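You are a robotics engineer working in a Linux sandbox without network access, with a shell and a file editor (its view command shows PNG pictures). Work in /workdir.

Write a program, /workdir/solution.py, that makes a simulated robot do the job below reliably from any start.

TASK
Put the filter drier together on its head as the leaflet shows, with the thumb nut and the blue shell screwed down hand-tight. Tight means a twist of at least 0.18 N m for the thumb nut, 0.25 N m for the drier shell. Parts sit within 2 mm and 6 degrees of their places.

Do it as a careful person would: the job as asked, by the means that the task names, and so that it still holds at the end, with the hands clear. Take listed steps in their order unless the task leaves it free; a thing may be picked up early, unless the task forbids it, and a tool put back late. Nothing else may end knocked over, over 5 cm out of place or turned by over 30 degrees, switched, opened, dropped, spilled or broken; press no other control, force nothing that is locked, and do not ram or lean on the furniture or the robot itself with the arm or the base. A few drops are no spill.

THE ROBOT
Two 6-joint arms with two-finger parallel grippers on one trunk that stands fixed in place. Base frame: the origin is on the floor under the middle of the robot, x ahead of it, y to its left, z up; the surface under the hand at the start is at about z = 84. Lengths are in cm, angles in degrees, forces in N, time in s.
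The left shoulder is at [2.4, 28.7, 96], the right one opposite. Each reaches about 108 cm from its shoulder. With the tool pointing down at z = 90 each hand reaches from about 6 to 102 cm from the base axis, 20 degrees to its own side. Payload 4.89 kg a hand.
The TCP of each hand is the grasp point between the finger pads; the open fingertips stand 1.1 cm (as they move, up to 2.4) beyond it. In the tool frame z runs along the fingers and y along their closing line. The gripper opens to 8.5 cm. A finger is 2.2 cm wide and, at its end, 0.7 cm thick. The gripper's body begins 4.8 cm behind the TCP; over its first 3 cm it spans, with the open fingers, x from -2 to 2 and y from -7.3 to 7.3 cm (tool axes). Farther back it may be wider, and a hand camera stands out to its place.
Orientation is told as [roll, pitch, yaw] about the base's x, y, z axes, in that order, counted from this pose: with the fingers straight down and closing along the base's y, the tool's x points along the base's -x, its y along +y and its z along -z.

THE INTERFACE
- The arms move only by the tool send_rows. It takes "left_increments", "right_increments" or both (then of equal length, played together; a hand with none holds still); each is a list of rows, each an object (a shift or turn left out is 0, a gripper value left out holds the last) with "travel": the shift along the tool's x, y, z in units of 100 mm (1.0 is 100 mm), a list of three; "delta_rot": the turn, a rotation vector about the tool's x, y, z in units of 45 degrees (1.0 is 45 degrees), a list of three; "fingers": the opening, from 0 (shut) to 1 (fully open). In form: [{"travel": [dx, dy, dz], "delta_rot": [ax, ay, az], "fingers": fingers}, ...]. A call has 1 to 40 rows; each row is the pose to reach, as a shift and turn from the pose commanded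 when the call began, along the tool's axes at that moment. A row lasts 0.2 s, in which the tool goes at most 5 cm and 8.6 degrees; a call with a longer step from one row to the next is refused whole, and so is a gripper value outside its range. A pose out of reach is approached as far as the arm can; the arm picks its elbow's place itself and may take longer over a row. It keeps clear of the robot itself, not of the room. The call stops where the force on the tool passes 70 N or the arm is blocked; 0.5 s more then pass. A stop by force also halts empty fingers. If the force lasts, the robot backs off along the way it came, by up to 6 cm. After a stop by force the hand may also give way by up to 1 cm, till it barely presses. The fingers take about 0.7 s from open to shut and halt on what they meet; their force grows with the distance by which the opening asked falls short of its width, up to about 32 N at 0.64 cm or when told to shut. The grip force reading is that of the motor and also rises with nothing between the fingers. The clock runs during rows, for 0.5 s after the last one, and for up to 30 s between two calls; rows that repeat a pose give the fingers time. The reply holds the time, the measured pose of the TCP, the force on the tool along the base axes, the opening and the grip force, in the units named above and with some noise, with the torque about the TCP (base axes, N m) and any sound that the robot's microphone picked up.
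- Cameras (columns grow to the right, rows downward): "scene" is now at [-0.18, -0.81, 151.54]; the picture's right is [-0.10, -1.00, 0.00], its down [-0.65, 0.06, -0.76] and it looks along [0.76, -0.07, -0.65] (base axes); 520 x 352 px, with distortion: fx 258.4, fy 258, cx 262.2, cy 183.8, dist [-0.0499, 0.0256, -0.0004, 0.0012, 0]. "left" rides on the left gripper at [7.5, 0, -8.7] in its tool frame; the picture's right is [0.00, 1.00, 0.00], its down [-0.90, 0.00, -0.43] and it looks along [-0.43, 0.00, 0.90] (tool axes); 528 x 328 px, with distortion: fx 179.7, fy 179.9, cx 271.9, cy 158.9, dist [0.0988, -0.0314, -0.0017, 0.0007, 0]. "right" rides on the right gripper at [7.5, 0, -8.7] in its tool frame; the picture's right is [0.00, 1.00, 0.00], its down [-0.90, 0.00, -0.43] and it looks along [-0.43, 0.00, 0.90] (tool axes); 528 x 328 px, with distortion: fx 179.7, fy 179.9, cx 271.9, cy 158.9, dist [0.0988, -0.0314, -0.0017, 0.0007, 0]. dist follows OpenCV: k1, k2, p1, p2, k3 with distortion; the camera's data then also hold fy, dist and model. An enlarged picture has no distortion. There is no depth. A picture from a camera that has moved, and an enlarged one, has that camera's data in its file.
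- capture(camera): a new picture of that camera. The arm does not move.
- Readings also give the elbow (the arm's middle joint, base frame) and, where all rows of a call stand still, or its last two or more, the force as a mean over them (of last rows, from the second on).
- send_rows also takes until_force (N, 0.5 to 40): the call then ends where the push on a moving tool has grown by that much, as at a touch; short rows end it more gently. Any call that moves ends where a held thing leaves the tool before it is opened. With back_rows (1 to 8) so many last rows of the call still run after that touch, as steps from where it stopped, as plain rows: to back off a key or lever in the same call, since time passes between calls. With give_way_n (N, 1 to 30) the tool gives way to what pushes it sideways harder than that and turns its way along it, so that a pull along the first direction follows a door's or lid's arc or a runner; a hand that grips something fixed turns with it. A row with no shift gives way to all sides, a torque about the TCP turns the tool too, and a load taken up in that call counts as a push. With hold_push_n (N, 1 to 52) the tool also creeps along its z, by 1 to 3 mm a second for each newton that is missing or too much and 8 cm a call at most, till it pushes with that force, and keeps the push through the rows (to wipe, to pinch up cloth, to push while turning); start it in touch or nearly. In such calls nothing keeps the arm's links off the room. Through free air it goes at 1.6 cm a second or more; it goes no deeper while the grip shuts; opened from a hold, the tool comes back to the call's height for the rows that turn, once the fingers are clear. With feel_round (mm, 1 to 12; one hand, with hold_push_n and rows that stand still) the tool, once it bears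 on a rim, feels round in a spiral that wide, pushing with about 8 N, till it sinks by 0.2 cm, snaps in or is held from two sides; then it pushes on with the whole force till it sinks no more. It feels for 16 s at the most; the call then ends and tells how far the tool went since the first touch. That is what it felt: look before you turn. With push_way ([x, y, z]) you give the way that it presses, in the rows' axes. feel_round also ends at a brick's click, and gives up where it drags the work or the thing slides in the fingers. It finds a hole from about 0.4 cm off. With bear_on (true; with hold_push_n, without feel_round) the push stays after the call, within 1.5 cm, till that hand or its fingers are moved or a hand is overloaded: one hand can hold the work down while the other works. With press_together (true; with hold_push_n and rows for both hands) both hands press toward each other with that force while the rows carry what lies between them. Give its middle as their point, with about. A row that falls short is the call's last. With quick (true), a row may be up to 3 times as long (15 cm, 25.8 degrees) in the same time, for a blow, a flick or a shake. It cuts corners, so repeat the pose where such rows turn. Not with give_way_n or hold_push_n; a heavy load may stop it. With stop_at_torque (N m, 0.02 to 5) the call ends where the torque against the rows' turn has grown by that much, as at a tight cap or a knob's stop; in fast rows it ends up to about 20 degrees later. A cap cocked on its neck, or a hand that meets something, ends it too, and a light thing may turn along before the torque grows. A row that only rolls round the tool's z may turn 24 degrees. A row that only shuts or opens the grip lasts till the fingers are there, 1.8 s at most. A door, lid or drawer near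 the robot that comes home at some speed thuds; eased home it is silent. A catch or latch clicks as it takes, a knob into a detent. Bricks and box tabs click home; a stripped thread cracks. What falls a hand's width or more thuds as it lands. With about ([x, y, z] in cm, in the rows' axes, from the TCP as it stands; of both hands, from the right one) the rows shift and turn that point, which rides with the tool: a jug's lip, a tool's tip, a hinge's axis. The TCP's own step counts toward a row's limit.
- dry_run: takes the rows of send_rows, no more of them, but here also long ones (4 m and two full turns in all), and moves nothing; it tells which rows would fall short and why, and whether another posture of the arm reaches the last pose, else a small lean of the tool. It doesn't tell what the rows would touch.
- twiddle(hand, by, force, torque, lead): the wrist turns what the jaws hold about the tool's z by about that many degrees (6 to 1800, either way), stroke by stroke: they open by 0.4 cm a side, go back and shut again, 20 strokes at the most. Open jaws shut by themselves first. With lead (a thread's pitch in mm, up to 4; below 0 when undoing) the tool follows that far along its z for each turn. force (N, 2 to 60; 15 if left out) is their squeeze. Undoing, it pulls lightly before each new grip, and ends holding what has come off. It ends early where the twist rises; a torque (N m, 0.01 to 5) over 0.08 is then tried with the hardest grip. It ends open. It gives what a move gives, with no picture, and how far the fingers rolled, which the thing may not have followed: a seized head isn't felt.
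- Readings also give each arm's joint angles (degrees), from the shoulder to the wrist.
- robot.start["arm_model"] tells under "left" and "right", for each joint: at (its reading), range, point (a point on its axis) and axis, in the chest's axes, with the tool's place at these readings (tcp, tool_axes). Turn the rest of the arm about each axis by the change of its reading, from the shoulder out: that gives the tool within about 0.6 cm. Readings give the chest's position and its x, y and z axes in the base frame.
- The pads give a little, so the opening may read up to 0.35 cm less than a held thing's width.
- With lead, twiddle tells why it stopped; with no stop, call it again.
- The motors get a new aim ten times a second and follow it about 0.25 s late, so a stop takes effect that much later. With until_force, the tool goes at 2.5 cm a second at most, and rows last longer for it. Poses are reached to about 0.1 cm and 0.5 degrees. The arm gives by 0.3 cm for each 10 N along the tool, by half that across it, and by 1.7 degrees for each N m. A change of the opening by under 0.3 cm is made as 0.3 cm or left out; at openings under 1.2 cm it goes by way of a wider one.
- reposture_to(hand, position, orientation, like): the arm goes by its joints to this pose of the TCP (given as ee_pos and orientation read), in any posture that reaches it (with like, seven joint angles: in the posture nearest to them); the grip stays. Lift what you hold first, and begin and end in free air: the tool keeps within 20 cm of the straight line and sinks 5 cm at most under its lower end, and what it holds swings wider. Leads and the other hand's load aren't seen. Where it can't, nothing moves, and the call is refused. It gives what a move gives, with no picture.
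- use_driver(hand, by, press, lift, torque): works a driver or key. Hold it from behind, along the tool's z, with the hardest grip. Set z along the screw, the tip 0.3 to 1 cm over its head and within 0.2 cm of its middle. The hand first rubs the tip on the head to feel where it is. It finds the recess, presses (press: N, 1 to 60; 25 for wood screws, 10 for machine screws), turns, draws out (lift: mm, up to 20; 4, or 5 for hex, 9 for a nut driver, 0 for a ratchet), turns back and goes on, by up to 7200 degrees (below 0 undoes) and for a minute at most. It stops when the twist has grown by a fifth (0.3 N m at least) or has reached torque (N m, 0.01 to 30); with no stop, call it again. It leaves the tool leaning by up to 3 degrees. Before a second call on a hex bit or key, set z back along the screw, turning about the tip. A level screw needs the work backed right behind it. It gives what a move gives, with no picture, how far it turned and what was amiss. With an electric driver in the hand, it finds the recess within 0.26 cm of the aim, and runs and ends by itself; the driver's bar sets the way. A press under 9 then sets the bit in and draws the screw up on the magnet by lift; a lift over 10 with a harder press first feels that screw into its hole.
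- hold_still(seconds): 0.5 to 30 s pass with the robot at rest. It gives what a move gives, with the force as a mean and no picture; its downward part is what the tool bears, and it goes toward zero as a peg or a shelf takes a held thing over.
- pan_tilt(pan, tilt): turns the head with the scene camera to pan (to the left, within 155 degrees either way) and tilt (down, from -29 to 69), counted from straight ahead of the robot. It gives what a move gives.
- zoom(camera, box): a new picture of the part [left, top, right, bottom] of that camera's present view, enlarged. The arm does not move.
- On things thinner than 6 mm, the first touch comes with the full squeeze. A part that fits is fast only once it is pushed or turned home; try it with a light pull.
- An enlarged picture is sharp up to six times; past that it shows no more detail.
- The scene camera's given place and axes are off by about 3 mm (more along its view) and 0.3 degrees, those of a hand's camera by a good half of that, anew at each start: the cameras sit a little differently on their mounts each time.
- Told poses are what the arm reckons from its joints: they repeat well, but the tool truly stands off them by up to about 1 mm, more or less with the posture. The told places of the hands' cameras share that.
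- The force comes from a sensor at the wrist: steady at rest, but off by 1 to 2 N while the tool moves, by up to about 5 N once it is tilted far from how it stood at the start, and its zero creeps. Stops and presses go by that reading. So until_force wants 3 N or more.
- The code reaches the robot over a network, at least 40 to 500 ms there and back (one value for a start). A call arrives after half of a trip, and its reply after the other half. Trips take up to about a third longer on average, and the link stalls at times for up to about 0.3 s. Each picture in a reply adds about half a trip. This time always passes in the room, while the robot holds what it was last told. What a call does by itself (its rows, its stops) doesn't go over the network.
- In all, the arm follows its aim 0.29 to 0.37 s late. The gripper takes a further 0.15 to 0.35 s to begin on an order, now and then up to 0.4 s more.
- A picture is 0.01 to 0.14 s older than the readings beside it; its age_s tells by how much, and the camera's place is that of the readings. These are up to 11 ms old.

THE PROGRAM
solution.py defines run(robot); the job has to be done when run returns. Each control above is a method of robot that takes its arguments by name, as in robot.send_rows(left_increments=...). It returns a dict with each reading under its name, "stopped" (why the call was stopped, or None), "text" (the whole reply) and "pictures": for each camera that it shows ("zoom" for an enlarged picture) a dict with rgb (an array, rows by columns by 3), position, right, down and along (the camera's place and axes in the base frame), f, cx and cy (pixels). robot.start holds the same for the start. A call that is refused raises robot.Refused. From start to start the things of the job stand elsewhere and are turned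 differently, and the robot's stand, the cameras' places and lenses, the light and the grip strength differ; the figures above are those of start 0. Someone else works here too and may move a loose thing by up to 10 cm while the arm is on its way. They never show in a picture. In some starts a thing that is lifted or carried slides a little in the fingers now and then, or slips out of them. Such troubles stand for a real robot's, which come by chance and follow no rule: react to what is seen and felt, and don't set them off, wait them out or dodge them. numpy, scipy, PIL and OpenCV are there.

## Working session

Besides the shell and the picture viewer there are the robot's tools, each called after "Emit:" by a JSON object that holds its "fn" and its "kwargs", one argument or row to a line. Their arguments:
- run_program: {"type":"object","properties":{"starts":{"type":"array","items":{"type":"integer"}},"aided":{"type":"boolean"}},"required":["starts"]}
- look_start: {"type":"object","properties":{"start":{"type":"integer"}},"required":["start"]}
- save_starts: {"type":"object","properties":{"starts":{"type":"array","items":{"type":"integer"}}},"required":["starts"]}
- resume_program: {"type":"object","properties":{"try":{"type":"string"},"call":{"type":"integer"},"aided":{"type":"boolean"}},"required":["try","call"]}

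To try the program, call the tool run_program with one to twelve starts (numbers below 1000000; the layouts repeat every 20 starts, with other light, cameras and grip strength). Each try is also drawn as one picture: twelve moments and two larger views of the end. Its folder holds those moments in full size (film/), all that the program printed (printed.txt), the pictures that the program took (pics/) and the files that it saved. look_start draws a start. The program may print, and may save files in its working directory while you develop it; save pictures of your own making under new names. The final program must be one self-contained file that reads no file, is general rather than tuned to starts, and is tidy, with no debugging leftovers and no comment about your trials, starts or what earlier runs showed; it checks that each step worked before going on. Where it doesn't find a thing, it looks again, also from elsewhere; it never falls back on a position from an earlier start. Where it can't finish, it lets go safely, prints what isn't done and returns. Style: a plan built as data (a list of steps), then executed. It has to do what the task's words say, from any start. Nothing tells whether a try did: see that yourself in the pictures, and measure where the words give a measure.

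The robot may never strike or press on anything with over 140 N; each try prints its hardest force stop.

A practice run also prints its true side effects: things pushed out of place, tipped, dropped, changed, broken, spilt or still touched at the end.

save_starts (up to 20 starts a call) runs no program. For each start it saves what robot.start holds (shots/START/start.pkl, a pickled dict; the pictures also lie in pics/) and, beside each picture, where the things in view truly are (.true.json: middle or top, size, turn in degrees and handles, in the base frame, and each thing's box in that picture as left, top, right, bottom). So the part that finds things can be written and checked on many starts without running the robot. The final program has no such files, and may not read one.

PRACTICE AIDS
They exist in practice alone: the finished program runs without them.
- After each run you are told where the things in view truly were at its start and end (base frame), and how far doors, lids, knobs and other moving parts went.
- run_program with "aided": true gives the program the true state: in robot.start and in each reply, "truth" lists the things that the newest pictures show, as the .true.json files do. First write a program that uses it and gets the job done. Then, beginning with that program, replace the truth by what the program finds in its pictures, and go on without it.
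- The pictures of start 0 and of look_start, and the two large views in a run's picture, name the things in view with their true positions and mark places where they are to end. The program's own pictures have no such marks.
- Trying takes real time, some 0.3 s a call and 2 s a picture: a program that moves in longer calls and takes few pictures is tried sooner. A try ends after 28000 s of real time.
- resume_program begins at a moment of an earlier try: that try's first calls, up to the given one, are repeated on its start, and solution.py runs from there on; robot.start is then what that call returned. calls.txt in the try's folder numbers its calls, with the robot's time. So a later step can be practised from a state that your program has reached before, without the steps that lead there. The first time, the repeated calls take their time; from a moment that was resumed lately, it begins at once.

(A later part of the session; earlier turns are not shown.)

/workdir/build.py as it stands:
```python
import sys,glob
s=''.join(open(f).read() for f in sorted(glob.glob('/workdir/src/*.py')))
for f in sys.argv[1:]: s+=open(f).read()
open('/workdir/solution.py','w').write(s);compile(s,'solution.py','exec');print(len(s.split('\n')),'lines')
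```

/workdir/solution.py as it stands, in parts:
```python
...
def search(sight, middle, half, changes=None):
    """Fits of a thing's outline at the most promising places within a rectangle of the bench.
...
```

```bash
cd /workdir && cat src/e_plan.py src/f1_move.py
```

```text
# ---------------------------------------------------------------- grasps and paths

RING_LEAN = 28.0        # the tool leans out over the ring's wall, to stay off the rod
RING_DEPTH = 0.65       # how far the fingertips reach past its cord, where there is room
SLACKS = ((1.9, 0.0), (0.8, 1.5))   # room between the open jaws and a part, and what so little of it costs
HOVER = 6.0             # a grasp is begun from so far back
ABOVE_ROD = 2.0         # a part is carried in with its foot so far over the rod
CLUTTER_MARGIN = 1.0


class Room:
    """What is known of the bench."""

    def __init__(self):
        self.spots = {}
        self.clutter = np.zeros((0, 3))     # everything that is not of the kit

    @property
    def head(self):
        return self.spots[HEAD].centre

    def seat(self, part, z=None):
        return Spot(part, at_height(self.head, part.rest if z is None else z), UP)

    def on_head(self, spot):
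        offset = spot.centre - self.seat(spot.part).centre
        return norm(offset[:2]) < (0.35 if spot.part is RING else 1.0) and abs(offset[2]) < 1.3 and not spot.lying

    def sits(self, spot):
        """Whether a part on the head has gone down as far as it goes without screwing."""
        part = spot.part
        top = spot.centre[2] + part.depth(spot.axis)
        return self.on_head(spot) and top < part.rest + part.height / 2 + (0.7 if part is SHELL else 0.45)

    def clashes(self, spot):
        """Whether a part would reach into the bench, or a large one into the head or the stand."""
        part = spot.part
        if spot.centre[2] - part.depth(spot.axis) < BENCH - 0.6:
            return True
        if part not in (CORE, SHELL) or self.on_head(spot):
            return False
        reach = (part.height / 2 - part.radius) * spot.axis
        return self.obstacles(*PARTS).gaps(beads(spot.centre - reach, spot.centre + reach, 0.6 * part.radius))[1] < 0

    def ring_rest(self):
        return Spot(RING, at_height(self.spots[STAND].centre, RAIL_TOP + RING_CORD), UP)

    def on_stand(self, spot):
        return STAND in self.spots and spot.resembles(self.ring_rest(), 1.4)

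    def obstacles(self, *without):
        points = [spot.surface() for part, spot in self.spots.items() if part not in without]
        return Obstacles(np.vstack(points + [np.zeros((0, 3))]), self.clutter)

    def blockers(self, without):
        spheres = [spot.spheres() for part, spot in self.spots.items() if part is not without]
        return np.vstack(spheres + [np.zeros((0, 4))])


class Obstacles:
    def __init__(self, kit, clutter):
        self.kit, self.clutter = cKDTree(kit), cKDTree(clutter)

    def gaps(self, spheres):
        """The least distances from the spheres to the bench, the kit and the clutter."""
        centres, radii = spheres[:, :3], spheres[:, 3]
        distances = [tree.query(centres, distance_upper_bound=15)[0] for tree in (self.kit, self.clutter)]
        return np.min([centres[:, 2] - BENCH, distances[0], distances[1] - CLUTTER_MARGIN] - radii, axis=1)

    def gap(self, spheres, bench=True):
        return self.gaps(spheres)[0 if bench else 1:].min()

    def cost(self, arm, pose, opening, fingers=True):
        """What speaks against standing at a pose: infinite where it can't be done."""
        q = arm.linkage.solve(pose)
        if q is None:
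            return np.inf
        links, body = arm.linkage.chain(q)[1], placed(pose, gripper_spheres(opening))
        forearm = links[:10]
        own = np.min(norm(body[:, None, :3] - forearm[:, :3], axis=-1) - body[:, 3:] - forearm[:, 3])
        gaps = np.minimum(np.minimum(self.gaps(body), self.gaps(links) - [1.0, 1.0, 2.0]), own - 1.0)
        if fingers:
            tips = self.gaps(placed(pose, finger_spheres(opening)))
            gaps = np.minimum(gaps, np.r_[9.0 if tips[0] > -0.05 else 0.0, tips[1:]])
        if min(gaps[:2]) < 0.05 or gaps[2] < -2.5:     # the clutter's bulk is only roughly known
            return np.inf
        return arm.linkage.strain(q) + 4 * max(1 - gaps.min() / 2.0, 0) ** 2


@dataclass
class Grasp:
    pose: Pose
    opening: float      # of the jaws on the way in
    cost: float
    spot: Spot

    @property
    def held(self):
        return self.spot.into(self.pose)

    def unlike(self, other):
        """Zero for the same hold on a part, growing with the difference."""
        return (norm(self.pose.R - other.pose.R) + abs(self.opening - other.opening) / 10
                + norm(self.pose.p - self.spot.centre - other.pose.p + other.spot.centre) / 5)


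def lowest_corner(opening, tilt):
    """How far the fingers reach down under the TCP."""
    return fingertip(opening) * np.cos(np.radians(tilt)) + 1.1 * abs(np.sin(np.radians(tilt)))


def by_the_cord(side, flip, lean, depth, radius=2.58, pitch=0.0):
    """From the ring's middle: the pose with the fingertips `depth` past its cord."""
    R = turn(heading(side + 90), lean) @ tool_axes(side + 90 + flip, pitch)
    return Pose(radius * heading(side) - (fingertip(0.6) - depth) * R[:, 2], R)


def ring_holds(spot, room):
    """By the wall, with the ends of the fingers; on the stand, where it juts out over the rails."""
    if room.on_stand(spot):
        stand = room.spots[STAND]
        for side, skew, flip in product(bearing(stand.axis) + np.array([-90, 90]), (-15, 0, 15), (0, 180)):
            jut = heading(side) @ (spot.centre - stand.centre)
            yield by_the_cord(side + skew, flip, RING_LEAN, RING_DEPTH), 1.3, abs(skew) / 30 + 1.5 * max(0.2 - jut, 0)
        return
    ways = [*product((RING_DEPTH, 0.45), (52, 40, RING_LEAN, 14, 0, -20), (0, -40, 40)), (RING_CORD, 0, 0)]
    for side, flip, (depth, lean, pitch) in product(range(0, 360, 30), (0, 180), ways):
        cost = 6 * (RING_DEPTH - depth) + abs(lean - RING_LEAN) / 40 + abs(pitch) / 25
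        yield by_the_cord(side, flip, lean, depth, 2.69 - abs(lean) / 250, pitch), 1.4, cost


def standing_holds(part):
    for yaw, tilt, (slack, cost) in product(range(0, 360, 15), (0, 15, 30, 45, -20, -45), SLACKS):
        R = tool_axes(yaw, tilt)
        if part.height > 3:
            p = (part.height / 2 - 1.4) * UP - (fingertip(part.width) - 1.3) * R[:, 2]
        else:
            p = at_height(-(fingertip(part.width) - 1.1 * abs(np.tan(np.radians(tilt)))) * R[:, 2],
                          0.2 - part.height / 2 + lowest_corner(part.width, tilt))
        yield Pose(p, R), part.width + slack, cost + abs(tilt) / 30


def lying_holds(part, level):
    """Best slanted toward the end that is to go down, so that the part can be stood up."""
    for flip, slant, share, (slack, cost) in product((0, 180), (45, 35, 25, 12, 0, -20, -40),
                                                     (0.16, 0.32, 0.0, -0.16, -0.32), SLACKS):
        R = tool_axes(bearing(level) + flip, -slant if flip else slant)
        height = max(lowest_corner(part.width, slant) + 0.3 - part.radius, 0.4)
        p = share * part.height * level - R[:, 2] * height / np.cos(np.radians(slant))
        yield Pose(p, R), part.width + slack, cost + (45 - slant) / 30 + flip / 180 + 4 * abs(share - 0.16)


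def meets_gripper(held):
    """Whether a part in the jaws would touch anything but the fingers."""
    spheres, part = gripper_spheres(held.part.width), held.part
    along = (spheres[:, :3] - held.centre) @ held.axis
    radial = norm(spheres[:, :3] - held.centre - along[:, None] * held.axis, axis=1)
    outside = np.maximum([abs(along) - part.height / 2, radial - part.radius], 0)
    return np.any(norm(outside, axis=0) < spheres[:, 3] - 0.05)


def grasps(spot, room):
    """The holds are laid out for a part that rests square, and then tipped with it."""
    part = spot.part
    for end in [spot, spot.flipped()] if spot.lying and part not in ONE_WAY_UP else [spot]:
        square = np.sign(end.axis[2]) * UP
        if part is RING:
            square, holds = UP, ring_holds(end, room)
        elif spot.lying:
            square = unit(end.axis * [1, 1, 0])
            holds = lying_holds(part, square)
        else:
            holds = standing_holds(part)
        tip = swing(square, end.axis)
        for pose, opening, cost in holds:
            grasp = Grasp(Pose(spot.centre + tip @ pose.p, tip @ pose.R), opening, cost, end)
            if not meets_gripper(grasp.held):
                yield grasp


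def carrying(held, target, spin):
    """The tool's pose that brings the held part to the target, spun about the target's axis."""
    R = turn(target.axis, spin) @ swing(held.axis, target.axis)
    return Pose(target.centre - R @ held.centre, R)


def release_height(held):
    """How far down the rod a part can be taken before the rod would meet the palm."""
    if held.part is RING:
        return BOSS_TOP + 0.55
    if angle_between(held.axis, -UP) > 27:
        return held.part.rest
    return max(held.part.rest, ROD_TOP + 0.4 - PALM - held.centre[2])


def staging_height(part):
    return ROD_TOP + ABOVE_ROD + part.height / 2


def release_opening(part):
    return 1.3 if part is RING else min(part.width + (2.2 if part is SHELL else 1.2), FULL_OPENING)


def best_berth(arm, held, target, rise, obstacles, fingers=False):
    """The cost and pose of the best way to lower the held part by `rise` onto the target."""
    best = np.inf, None
    for spin in range(0, 360, 15):
        pose, opening = carrying(held, target, spin), release_opening(held.part)
        cost = obstacles.cost(arm, pose.shifted(rise * UP), held.part.width, fingers=False)
        if cost < best[0]:
            cost += obstacles.cost(arm, pose, opening, fingers)
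        if cost < best[0]:
            cost += obstacles.cost(arm, pose.backed(HOVER), opening, fingers=False)
            cost += abs(arm.linkage.solve(pose)[5]) / 300 if cost < np.inf else 0
        if cost < best[0]:
            best = cost, pose
    return best


def berth_on_head(arm, held, room, obstacles):
    z = release_height(held)
    return best_berth(arm, held, room.seat(held.part, z), staging_height(held.part) - z, obstacles)


def places_to_put_down(part, room, obstacles):
    """The ring goes on its stand, other parts on free bench: upright, else lying, else upside down."""
    if part is RING and STAND in room.spots:
        return [room.ring_rest()]
    cells = sorted(slab(room.head - [4, 0, 0], 0, (10, 20), 4.0), key=lambda cell: (
        norm(cell - room.head) / 8 - min(obstacles.gap(np.r_[cell + 2 * UP, 0][None], bench=False), 10)))
    axes = [UP, *heading(np.arange(0, 360, 90)), -UP]
    return [Spot(part, at_height(cell, BENCH + part.depth(axis)), axis) for axis, cell in product(axes, cells[:3])]


def berth_on_bench(arm, held, room, obstacles):
    for rank, place in enumerate(places_to_put_down(held.part, room, obstacles)):
        place.centre = place.centre + 0.6 * UP
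        cost, pose = best_berth(arm, held, place, 4.0, obstacles, fingers=True)
        if pose is not None:
            return cost + rank, pose
    return np.inf, None


def reachable_grasps(arms, spot, room, failed):
    """(cost, arm, grasp), the cheapest first. Grasps like those that have failed come late."""
    options, obstacles = [], room.obstacles(spot.part, room.on_stand(spot) and STAND)
    for arm, grasp in product(arms, grasps(spot, room)):
        cost = grasp.cost + obstacles.cost(arm, grasp.pose, grasp.opening)
        cost += 3 * sum(grasp.spot.resembles(old.spot, 1.5) and grasp.unlike(old) < 0.8 for old in failed)
        for pose in (grasp.pose.backed(HOVER), grasp.pose.shifted(4 * UP)):
            if cost < np.inf:
                cost += obstacles.cost(arm, pose, grasp.opening) / 2
        if cost < np.inf:
            options.append((cost + abs(arm.linkage.solve(grasp.pose)[5]) / 300, arm, grasp))
    return sorted(options, key=lambda option: option[0])


def choose_grasp(options, berth):
    """The cheapest of the grasps, counting in how the part can then be put down."""
    known, best = {}, (np.inf, None, None)
    for cost, arm, grasp in options:
        if cost >= best[0]:
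            break
        key = arm.side, *np.round(grasp.held.axis, 1), *np.round(grasp.held.centre / 2)
        if key not in known:
            known[key] = berth(arm, grasp.held)[0]
        if cost + known[key] < best[0]:
            best = cost + known[key], arm, grasp
    return best[1:]


def ease(share):
    share = np.clip(share, 0, 1)
    return share * share * (3 - 2 * share)


def route(arm, goal, obstacles):
    """Poses from where the arm is to the goal, by its joints, lifted as far as things in the way ask."""
    first, last = arm.joints, arm.linkage.solve(goal, margin=0)
    if last is None:
        raise Setback(f"a pose is out of the {arm.side} arm's reach")
    hand = hand_spheres(arm.opening)
    if arm.held:
        hand = np.vstack([hand, np.insert(arm.held.surface(1.2), 3, 0.2, axis=1)])
    share = np.linspace(0, 1, 61)[:, None]
    best = -np.inf, None
    for lift in (0, 3, 6, 10, 15, 22):
        joints = (first + (last - first) * (ease((share - 0.15) / 0.7) if lift else share)
                  - lift * ease(np.minimum(share, 1 - share) / 0.25) * [0, 1, 0, 1, 0, 0])
        poses, links = zip(*map(arm.linkage.chain, joints))
        gaps = np.array([obstacles.gap(np.vstack([placed(p, hand), s])) for p, s in zip(poses, links)])
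        places = np.array([pose.p for pose in poses])
        wanted = np.minimum(2.5, np.minimum(gaps[0] + 0.3 * norm(places - places[0], axis=1),
                                            gaps[-1] + 0.3 * norm(places - places[-1], axis=1)))
        spare = np.min(gaps - wanted)
        if spare > best[0]:
            best = spare, joints, poses
        if spare > -0.2:
            break
    _, joints, poses = best
    pace = 3.0 if arm.held else 4.2
    steps = [max(norm(b.p - a.p) / pace, norm(rotation_vector(a.R.T @ b.R)) / 7.0, 1e-6)
             for a, b in zip(poses, poses[1:])]
    length = np.r_[0, np.cumsum(steps)]
    count = int(length[-1]) + 4
    speed = np.minimum(np.minimum(np.arange(count), np.arange(count)[::-1]) + 1, 3)
    marks = length[-1] * np.cumsum(speed)[:-1] / speed.sum()
    joints = np.array([np.interp(marks, length, q) for q in joints.T]).T
    return [arm.linkage.chain(q)[0] for q in joints] + [goal, goal]


# ---------------------------------------------------------------- moving

TOUCH = 4.0             # N
PARKED = np.array([36.0, -50.0, 120.0])     # the right hand, up and aside, where it hides nothing


class Mover:
    """The two arms over the bench."""

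    def __init__(self, robot):
        self.robot = robot
        self.arms = [Arm(robot, "left"), Arm(robot, "right")]
        self.room = Room()

    def travel(self, arm, goal):
        for other in self.arms:
            if other is not arm:
                self.park(other)
        self.drive(arm, goal)

    def drive(self, arm, goal):
        stopped = arm.play(route(arm, goal, self.room.obstacles()))
        self.check_hold(arm)
        if stopped:
            raise Setback(f"the {arm.side} arm was stopped on its way: {stopped}")

    def park(self, arm):
        goal = Pose(PARKED * arm.linkage.mirror, FINGERS_DOWN)
        if norm(arm.pose.p - goal.p) > 2:
            self.drive(arm, goal)

    def park_both(self):
        for arm in self.arms:
            self.park(arm)

    def lift(self, arm, height):
        arm.line(arm.aim.shifted(height * UP), 1.0)
        self.check_hold(arm)

    @staticmethod
    def check_hold(arm):
        if arm.held and not arm.holds(arm.held.part):
            part, arm.held = arm.held.part, None
            raise Setback(f"the {part.name} slipped out of the fingers")
```

```bash
cd /workdir && cat src/f2_look.py src/f3_job.py src/h_run.py
```

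```text
# ---------------------------------------------------------------- looking

SURE = {STAND: 0.5, SHELL: 0.58, CORE: 0.6, RING: 0.6, STRAINER: 0.7, NUT: 0.72}    # in the order of search
GLIMPSED = 0.3          # a fit over this is worth a closer look
SEEN = 0.45             # a close fit under this is not believed
WELL_SEEN = 0.59        # nor one under this, of a part that may lie anywhere
LOOKOUTS = [(-4, 0), (-8, 20), (-8, -20), (10, 16), (10, -16), (-16, 0)]    # from the head


class Watcher(Mover):
    """Finds things with the head's camera and measures them with those on the hands."""

    def __init__(self, robot):
        super().__init__(robot)
        self.scene = Camera(robot)
        self.cameras = {arm: Camera(robot, arm) for arm in self.arms}
        self.rods = {}          # where each arm, by its own reckoning, finds the rod
        self.fitted = set()
        self.overview = None    # the bench as the scene camera last saw it
        self.disturbed = {}     # parts that may lie any way up, each with the bench as it was before
        self.doubts = []        # sightings that came to nothing

    # ------------------------------------------------------------ the head

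    def look_for_head(self, middle, half):
        way = middle - self.scene.last.place
        self.robot.pan_tilt(pan=bearing(way), tilt=min(90 - angle_between(unit(way), -UP), 68))
        self.scene.capture()
        sight = Sight(self.scene.panorama(slab(middle, 0, half, 4.0)), HEAD)
        return max((spot for spot in search(sight, middle, half) if spot.score > SEEN), key=score_of, default=None)

    def find_head(self):
        self.park_both()
        for pan in (0, 35, -35):
            head = self.look_for_head(at_height(70 * heading(pan), BENCH), (26, 30))
            head = head and self.look_for_head(head.centre, (10, 14))
            if head:
                self.room.spots[HEAD] = head
                return
        raise Setback("the head is not in sight")

    def calibration_poses(self, arm):
        """Poses over the head that differ as much as they can."""
        obstacles = self.room.obstacles()
        poses = [Pose(at_height(self.room.head, ROD_TOP + 4.5), tool_axes(yaw, tilt))
                 for yaw, tilt in product(range(0, 360, 30), (0, 30, -25))]
        poses = [pose for pose in poses if obstacles.cost(arm, pose, FULL_OPENING) < 1.0]
        chosen = sorted(poses, key=lambda pose: (round(pose.R[2, 2], 2), -abs(arm.linkage.solve(pose)[5])))[:1]
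        while len(chosen) < min(5, len(poses)):
            chosen.append(max(poses, key=lambda pose: min(
                norm(pose.R - other.R) + norm(pose.R[:, 2] - other.R[:, 2]) for other in chosen)))
        return sorted(chosen, key=lambda pose: arm.linkage.solve(pose)[5])

    def calibrate(self):
        """Each hand looks at the holes in the head from several sides; the scene camera is then set by that."""
        head = self.room.spots[HEAD]
        for arm, camera in self.cameras.items():
            camera.mount, views = np.zeros(6), []
            for pose in self.calibration_poses(arm):
                self.travel(arm, pose)
                views.append(camera.close_up(Spot(PORT, at_height(head.centre, BOSS_TOP), UP), 4.0))
            if solved := solve_mount(views, head):
                camera.mount, self.rods[arm] = solved
        if not self.rods:
            raise Setback("the holes in the head are not seen clearly")
        shift = np.mean(list(self.rods.values()), 0) - head.centre
        self.scene.mount[:3] += shift @ self.scene.last.axes
        for spot in self.room.spots.values():
            spot.centre = spot.centre + shift

    # ------------------------------------------------------------ the loose parts

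    def go_and_look(self, spot, distance, preference):
        """Brings a hand's camera to face the near end of a thing; `preference` rates the line of sight."""
        obstacles, screens = self.room.obstacles(), self.room.obstacles(spot.part)
        best = np.inf, None, None
        for arm, yaw, tilt in product(self.rods or self.arms, range(0, 360, 20), (0, 18, 36)):
            R, seat = tool_axes(yaw, tilt), self.cameras[arm].seat
            look = R @ seat.R[:, 2]
            end = spot.centre - np.sign(look @ spot.axis) * spot.part.height / 2 * spot.axis
            pose = Pose(end - distance * look - R @ seat.p, R)
            cost = preference(look) + norm(pose.p - arm.pose.p) / 60 + norm(pose.R - arm.pose.R) / 5
            if cost < best[0]:
                cost += obstacles.cost(arm, pose, FULL_OPENING)
                cost += 3 * (screens.gap(beads(end - distance * look, end - 3 * look, 1.0)) < 0)
            if cost < best[0]:
                best = cost, arm, pose
        _, arm, pose = best
        if arm is None:
            raise Setback(f"no hand gets a view of the {spot.part.name}")
        self.travel(arm, pose)
        if arm.opening < FULL_OPENING - 0.5:
            arm.grip(FULL_OPENING)
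        return arm

    def blockers(self, arm, part):
        return np.vstack([self.room.blockers(part), placed(arm.pose, hand_spheres(arm.opening))])

    def sight(self, arm, spot, margin):
        return Sight(self.cameras[arm].close_up(spot, margin), spot.part, self.blockers(arm, spot.part))

    def sight_from(self, spot, margin, preference):
        return self.sight(self.go_and_look(spot, 21, preference), spot, margin)

    def overviews(self):
        """Pictures of the bench with what they cover: by the scene camera, then by a hand from place to place."""
        middle, half = self.room.head, (26, 40)
        self.overview = self.scene.panorama(slab(middle, 0, half, 4.0))
        yield self.overview, self.room.blockers, middle, half
        for offset in LOOKOUTS:
            middle, half = self.room.head + [*offset, 0], (16, 16)
            arm = self.go_and_look(Spot(HEAD, middle, UP), 38, lambda look: 5 * look[2])
            yield self.cameras[arm].panorama(slab(middle, 0, half, 4.0), 10), partial(self.blockers, arm), middle, half

    def unlikelihood(self, spot, obstacles):
        """What speaks against a sighting: an earlier failure, or a place where the thing cannot well be."""
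        room, part = self.room, spot.part
        against = 0.25 * sum(spot.resembles(old, 3.0) for old in self.doubts)
        against += max(norm(spot.centre - room.head) - 32, 0) / 60
        if room.on_head(spot) or part is STAND:
            return against
        if part is RING:
            over_stand = STAND not in room.spots or norm((spot.centre - room.spots[STAND].centre)[:2]) < 3.0
            return against + 0.15 * (over_stand != (spot.centre[2] > RAIL_TOP))
        reach = 0.3 * part.height * spot.axis
        taken = obstacles.gap(beads(spot.centre - reach, spot.centre + reach, 0.3 * part.radius), bench=False) < 0
        return against + 0.25 * (taken or room.clashes(spot))

    def pick_out(self, sight, middle, half):
        """The likeliest place of a thing in a picture."""
        part, obstacles = sight.part, self.room.obstacles(sight.part)
        found = search(sight, middle, half)
        if part in self.disturbed:
            before, spots = self.disturbed[part]
            screens = (part,) if sight.view is self.overview else (part, HEAD, CORE, SHELL)
            unseen = [spots[thing] for thing in screens if thing in spots]
            changes = Changes(self.overview, before, unseen, part.radius * self.overview.scale(middle))
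            for spot in found:
                spot.score -= 0.4 * (not changes.allow(spot.centre))
            found += search(sight, middle, half, changes)
            found.append(locate(sight, self.room.seat(part), seat_freedom(part)))
        for spot in found:
            spot.score -= self.unlikelihood(spot, obstacles)
        return max(found, key=score_of, default=Spot(part, middle, UP))

    def survey(self, *wanted):
        """Brings the map up to date, looking from further places until the wanted things are surely seen."""
        self.park_both()
        room, plain, best = self.room, self.scene.capture(), {}
        sought = [part for part in SURE if part not in self.fitted and (part is not STAND or part not in room.spots)]
        for view, blockers, middle, half in self.overviews():
            for part in sought:
                spot = self.pick_out(Sight(view, part, blockers(part)), middle, half)
                if spot.score > best.get(part, GLIMPSED if part in wanted else SURE[part]):
                    room.spots[part], best[part] = spot, spot.score
            sought = [part for part in sought if part in wanted and best.get(part, 0) < SURE[part]
                      and not (part in best and part in self.disturbed and view is self.overview)]
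            if not sought or not len(room.clutter):
                room.clutter = find_clutter(plain, room.head, room.spots.values())
            if not sought:
                return

    def find(self, part):
        self.room.spots.pop(part, None)
        self.survey(part)
        if part not in self.room.spots:
            raise Setback(f"the {part.name} is nowhere to be seen")
        return self.room.spots[part]

    def confirm(self, guess, spot, least=SEEN):
        """Enters a close measurement in the map, or else doubts the sighting that led to it."""
        if spot.score < least or self.room.clashes(spot):
            self.doubts.append(guess)
            raise Setback(f"the {spot.part.name} is not where it was seen")
        self.room.spots[spot.part] = spot
        return spot

    def look_at(self, arm, spot):
        """Measures a part that rests as the spot says, from where the hand stands."""
        return self.confirm(spot, locate(self.sight(arm, spot, 2.5), spot, on_bench(spot, 1.0)))

    def measure_freely(self, spot):
        """Measures a part that may lean on something, from two sides."""
        sights = Sights([self.sight_from(spot, 3.5, lambda look: 2 * look[2])])
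        sights.append(self.sight_from(spot, 3.5, lambda look: 5 * look @ sights[0].view.axes[:, 2]))
        square = find_resting(sights, spot)
        if spot.part is RING:
            free = trace_ring(sights, spot.centre)
        else:
            free = locate(sights, square, freedom((1.0, 1.0, 0.8), (15, 15, 15)), 20000)
        return self.confirm(spot, free if free.score > square.score + 0.08 else square, WELL_SEEN)

    def tell_ends(self, spot):
        """The spot with its axis from the part's foot to its top, told by looking at one end or both."""
        verdict, side = 0.0, 0.0
        for _ in range(2):
            sight = self.sight_from(spot, 2.0, lambda look: (
                4 * side * look @ spot.axis - 8 * min(abs(look @ spot.axis), 0.7)))
            side = np.sign(spot.axis @ (spot.centre - sight.view.place))
            verdict += side * foot_signs(sight, spot if side > 0 else spot.flipped())
            if abs(verdict) > 0.25:
                break
        return spot if verdict > 0 else spot.flipped()

    def look_in_hand(self, arm):
        """Measures how a rigid part lies in the jaws: as it was taken, unless it has plainly slid."""
        guess, R = arm.held.out_of(arm.pose), arm.pose.R
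        if guess.part is RING:
            return
        sight = self.sight(arm, guess, 1.5)
        firm = fit(sight, guess, freedom((0.15, 0.05, 0.05), axes=R), 0.3)
        slid = locate(sight, guess, freedom((0.6, 0.06, 0.6), (0, 6, 0), R))
        best = slid if slid.score > firm.score + 0.15 else firm
        if best.score > 0.3:
            arm.held = best.into(arm.pose)

    def inspect(self, part):
        """Measures a part that has been put on the head, from a second side if the first does not show it."""
        seat, sights = self.room.seat(part), Sights()
        for _ in range(2):
            sights.append(self.sight_from(seat, 1.5, lambda look: 3 * abs(look[2] + 0.72) + sum(
                3 * look @ sight.view.axes[:, 2] for sight in sights)))
            spot = locate(sights, seat, seat_freedom(part))
            if spot.score > SEEN:
                break
        return self.confirm(seat, spot)


# ---------------------------------------------------------------- the job

# Twists to go for, in parts of the least that is tight; the lower ones are for fingers that slip.
TWISTS = (1.5, 1.2, 1.2, 1.1, 1.1, 1.1, 1.05, 1.05)


class Job(Watcher):
    def __init__(self, robot):
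        super().__init__(robot)
        self.failed_grasps = []

    # ------------------------------------------------------------ taking

    def plan_grasp(self, spot):
        """A hold that takes the part to the head; failing that, to a place where it can be taken anew."""
        options = reachable_grasps(self.rods, spot, self.room, self.failed_grasps)
        for berth in (berth_on_head, berth_on_bench):
            arm, grasp = choose_grasp(options, partial(berth, room=self.room, obstacles=self.room.obstacles(spot.part)))
            if arm:
                return arm, grasp
        raise Setback(f"no hand can take the {spot.part.name} where it lies")

    def hover(self, spot):
        """Brings a hand over a part and measures it from there. Returns the arm and its grasp."""
        for _ in range(3):
            arm, planned = self.plan_grasp(spot)
            arm.grip(planned.opening)
            self.travel(arm, planned.pose.backed(HOVER))
            spot = self.look_at(arm, spot)
            if spot.resembles(planned.spot, 0.8):
                return arm, min(grasps(spot, self.room), key=planned.unlike)
        raise Setback(f"the {spot.part.name} does not stay in one place")

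    def pick_up(self, spot):
        """Takes a part and returns the arm that holds it."""
        part = spot.part
        arm, grasp = self.hover(spot)
        arm.line(grasp.pose.backed(HOVER), 1.0)
        blocked = arm.line(grasp.pose.backed(0.6), 0.5, until_force=TOUCH)
        if not blocked:
            arm.settle(grasp.pose.backed(0.4), grasp.held.centre)
            arm.line(arm.aim.backed(-0.4), 0.15, until_force=TOUCH)
            arm.grip(0)
        if blocked or not arm.holds(part):
            self.failed_grasps.append(grasp)
            arm.grip(grasp.opening)
            arm.line(grasp.pose.backed(HOVER))
            raise Setback(f"the fingers did not get a hold on the {part.name}")
        arm.held = grasp.held
        del self.room.spots[part]
        round_rod = norm((spot.centre - self.room.head)[:2]) < part.radius
        self.lift(arm, staging_height(part) + 1.5 - spot.centre[2] if round_rod else 4.0)
        return arm

    # ------------------------------------------------------------ putting

    @staticmethod
    def held_height(arm):
        return arm.pose.point(arm.held.centre)[2]

    def over_rod(self, arm, z, near):
        """The pose, turned least from `near`, that has the held part's middle on the rod at height z."""
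        R = swing(near.R @ arm.held.axis, UP) @ near.R
        return Pose(at_height(self.rods[arm], z) - R @ arm.held.centre, R)

    def lower_to(self, arm, z, step, free):
        """Lowers the held part, yielding where the rod pushes it aside; `free` is the force read in the air."""
        for _ in range(4):
            drop = self.held_height(arm) - z
            stopped = drop > 0.1 and arm.line(arm.aim.shifted(-drop * UP), step, until_force=TOUCH + 1)
            self.check_hold(arm)
            if not stopped:
                return True
            arm.rest()
            aside = (arm.force - free) * [1, 1, 0]
            if norm(aside) < 1.5:
                break
            arm.line(arm.aim.shifted(min(0.025, 0.15 / norm(aside)) * aside))
        return False

    def sink(self, arm, end, free):
        """Takes the held part down the rod, slowly where it may meet something. True when it can be let go."""
        part = arm.held.part
        for z, step in ((max(ROD_TOP + part.height / 2 - 0.8, end), 0.15), (end + 1.0, 0.5), (end - 0.15, 0.15)):
            if not self.lower_to(arm, z, step, free):
                break
        return self.held_height(arm) < end + (1.5 if part in (STRAINER, CORE) else 0.3)

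    def feel_in(self, arm, end, free):
        """Feels round for the way on, where the held part has come down on an edge."""
        if arm.held.part is RING:
            return False
        before = self.held_height(arm)
        arm.play([arm.aim] * 3, hold_push_n=TOUCH + 1, feel_round=4, push_way=list(-UP @ arm.aim.R))
        self.check_hold(arm)
        if self.held_height(arm) < before - 0.2 and self.sink(arm, end, free):
            return True
        return arm.held.part is SHELL and self.held_height(arm) < end + 0.6

    def lower_onto_head(self, arm):
        part = arm.held.part
        self.look_in_hand(arm)
        _, berth = berth_on_head(arm, arm.held, self.room, self.room.obstacles())
        if berth is None:
            self.put_down(arm)
            raise Setback(f"the {part.name} was put down, to be taken anew")
        self.travel(arm, self.over_rod(arm, staging_height(part), berth))
        for _ in range(3):
            self.look_in_hand(arm)
            arm.settle(self.over_rod(arm, ROD_TOP + 0.4 + part.height / 2, arm.pose), arm.held.centre)
            self.check_hold(arm)
            end, free = release_height(arm.held), arm.force
            if self.sink(arm, end, free) or self.feel_in(arm, end, free):
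                return self.let_go(arm)
            self.lift(arm, staging_height(part) - self.held_height(arm))
        raise Setback(f"the {part.name} does not go over the rod")

    def let_go(self, arm):
        spot, arm.held = arm.held.out_of(arm.pose), None
        self.room.spots[spot.part] = spot
        arm.grip(release_opening(spot.part))
        arm.line(arm.aim.backed(HOVER), 1.0)

    def put_down(self, arm):
        _, berth = berth_on_bench(arm, arm.held, self.room, self.room.obstacles())
        if berth:
            self.travel(arm, berth.shifted(4 * UP))
        arm.line(arm.aim.shifted((BENCH - self.held_height(arm)) * UP), 0.25, until_force=TOUCH)
        self.check_hold(arm)
        self.let_go(arm)

    def press_ring(self, ring):
        """Pushes the ring's high side down with the shut fingertips."""
        obstacles, high, options = self.room.obstacles(RING), bearing(-ring.axis), []
        for arm, aside, flip in product(self.rods, range(-60, 61, 20), (0, 180)):
            pose = by_the_cord(high + aside, flip, RING_LEAN, 0.0, 3.2).shifted(at_height(self.rods[arm], RING.home))
            cost = abs(aside) / 20 + sum(obstacles.cost(arm, p, 0.0, fingers=False) for p in (pose, pose.backed(HOVER)))
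            options.append((cost + norm(arm.pose.p - pose.p) / 60 + norm(arm.pose.R - pose.R) / 5, arm, pose))
        cost, arm, pose = min(options, key=lambda option: option[0])
        if cost == np.inf:
            raise Setback("no hand reaches the ring's high side")
        above = pose.shifted(2.2 * UP)
        arm.grip(0)
        self.travel(arm, above.backed(HOVER))
        arm.settle(above)
        arm.line(arm.aim.shifted(-2.3 * UP), 0.15, until_force=2 * TOUCH)
        arm.line(above)
        arm.line(above.backed(HOVER))

    # ------------------------------------------------------------ the steps

    def put_on(self, part):
        spot = self.find(part)
        if part in self.disturbed:
            spot = self.measure_freely(spot)
        if not self.room.on_head(spot):
            self.disturbed.setdefault(part, (self.overview, dict(self.room.spots)))
            self.lower_onto_head(self.pick_up(self.tell_ends(spot) if part in ONE_WAY_UP else spot))
        spot = self.inspect(part)
        for _ in range(4 * (part is RING)):
            if self.room.sits(spot):
                break
            self.press_ring(spot)
            spot = self.inspect(part)
        if not self.room.sits(spot):
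            raise Setback(f"the {part.name} does not sit down on the head")
        self.room.spots[part] = self.room.seat(part)
        self.fitted.add(part)

    def upright_over_rod(self, z, opening):
        """The arm and pose best fit to work straight down on the rod's axis."""
        obstacles = self.room.obstacles()
        options = []
        for arm, yaw in product(self.rods, range(0, 360, 30)):
            pose = Pose(at_height(self.rods[arm], z), tool_axes(yaw))
            cost = obstacles.cost(arm, pose.backed(4.5), opening)
            if cost < np.inf:
                away = norm(arm.pose.p - pose.p) / 100
                options.append((cost + away + abs(arm.linkage.solve(pose.backed(4.5))[5]) / 200, arm, pose))
        if not options:
            raise Setback("no hand reaches straight down onto the head")
        return min(options, key=lambda option: option[0])[1:]

    def turn_home(self, arm, part):
        """Runs a part down its thread and tightens it. Returns the greatest twist felt."""
        left, twist = (self.room.spots[part].centre[2] - part.home + 0.15) * 3600 / part.pitch, 0.0
        while left > 20 and not twist:
            twist = arm.twiddle(TWISTS[0] * part.tight, by=min(left, 1800), lead=part.pitch)
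            left -= max(arm.reply["fingers rolled"], 100)
        for share in TWISTS[1:]:
            if twist < share * part.tight:
                twist = max(twist, arm.twiddle(share * part.tight, by=60, force=60, lead=part.pitch))
        return twist

    def screw_down(self, part):
        top = self.room.spots[part].centre[2] + part.height / 2
        z = top - (part.height - 0.25 if part is NUT else 3.3) + fingertip(part.width)
        arm, pose = self.upright_over_rod(z, release_opening(part))
        arm.grip(release_opening(part))
        self.travel(arm, pose.backed(4.5))
        arm.settle(pose.backed(3.8))
        if arm.line(arm.aim.backed(-3.8), 0.5, until_force=TOUCH):
            raise Setback(f"the fingers met something beside the {part.name}")
        arm.settle(pose)
        twist = self.turn_home(arm, part)
        arm.line(arm.aim.backed(4.5), 1.0)
        if self.inspect(part).centre[2] > part.home + 0.35:
            raise Setback(f"the {part.name} is not down on its seat")
        if twist < TWISTS[-1] * part.tight:
            raise Setback(f"the {part.name} does not come tight")
        self.room.spots[part] = self.room.seat(part, part.home)
        print(f"The {part.name} is down and has borne {twist:.2f} N m.")

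    def recover(self):
        """Gets the hands out from among the things and empties them."""
        for arm in self.arms:
            if arm.pose.p[2] < ROD_TOP + 6:
                self.lift(arm, 13 if norm((arm.pose.p - self.room.head)[:2]) < 6 else 5)
            if arm.held:
                self.put_down(arm)


# ---------------------------------------------------------------- the plan

@dataclass
class Step:
    title: str
    action: str
    arguments: tuple = ()
    attempts: int = 3


PLAN = [
    Step("find the head", "find_head"),
    Step("look the bench over", "survey", (STAND, *PARTS)),
    Step("measure the head with the hand cameras", "calibrate"),
    Step("put the sealing ring on", "put_on", (RING,), 12),
    Step("put the strainer on", "put_on", (STRAINER,), 12),
    Step("put the desiccant core on", "put_on", (CORE,), 12),
    Step("put the thumb nut on", "put_on", (NUT,), 12),
    Step("screw the thumb nut down", "screw_down", (NUT,)),
    Step("put the shell on", "put_on", (SHELL,), 12),
    Step("screw the shell down", "screw_down", (SHELL,)),
    Step("take the hands clear", "park_both"),
]
GIVING_UP = [
    Step("let go", "recover"),
    Step("take the hands clear", "park_both"),
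]


def attempt(job, step):
    """Carries a step out, trying again after a setback. True when it is done."""
    for tries in range(step.attempts):
        try:
            if tries:
                job.recover()
            getattr(job, step.action)(*step.arguments)
            return True
        except (Setback, job.robot.Refused) as setback:
            print(f"{step.title}: {setback}")
    return False


def run(robot):
    job = Job(robot)
    for index, step in enumerate(PLAN):
        if not attempt(job, step):
            for last in GIVING_UP:
                attempt(job, last)
            print("Not done: " + "; ".join(left.title for left in PLAN[index:]))
            return
    print("The filter drier is assembled and tight.")
```

```bash
cd /workdir && cat > t_lint.py <<'E'
import ast,re,collections
src=open('solution.py').read(); t=ast.parse(src)
words=collections.Counter(re.findall(r'[A-Za-z_][A-Za-z_0-9]*',src))
defs=set()
for n in ast.walk(t):
    if isinstance(n,(ast.FunctionDef,ast.ClassDef)): defs.add(n.name)
    if isinstance(n,ast.Name) and isinstance(n.ctx,ast.Store): defs.add(n.id)
    if isinstance(n,ast.Attribute) and isinstance(n.ctx,ast.Store): defs.add(n.attr)
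    if isinstance(n,(ast.Import,ast.ImportFrom)):
        for a in n.names: defs.add(a.asname or a.name)
print('once:',[d for d in defs if words[d]==1])
# unused locals / args
for f in ast.walk(t):
    if isinstance(f,ast.FunctionDef):
        st={n.id for n in ast.walk(f) if isinstance(n,ast.Name) and isinstance(n.ctx,ast.Store)}|{a.arg for a in f.args.args}
        ld={n.id for n in ast.walk(f) if isinstance(n,ast.Name) and isinstance(n.ctx,ast.Load)}
        u=st-ld-{'_','self'}
        if u: print(f.name,u)
print([l for l in src.split('\n') if re.search(r'open\(|pickle|truth|imwrite|\.save|import os|start \d',l)])
E
python3 t_lint.py; cp solution.py v/solution_final_candidate1.py 2>/dev/null || cp solution.py solution_c1.txt; md5sum solution.py
```

```text
once: ['CAMERA_PLACE', 'run']
[]
1d4952e02e441f2c77b54815efeb162c  solution.py
```

```bash
cd /workdir && sed -i '/^CAMERA_PLACE = /d' src/c_arm.py && sed -i 's/^PALM = 4.8  *# behind the TCP/PALM = 4.8      # behind the TCP/' src/c_arm.py && python3 build.py && python3 t_lint.py && cp solution.py v/solution_final_candidate1.py && md5sum solution.py
```

```text
1821 lines
once: ['run']
[]
3b0ac313c40bcc107a787f86fd0fd058  solution.py
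```

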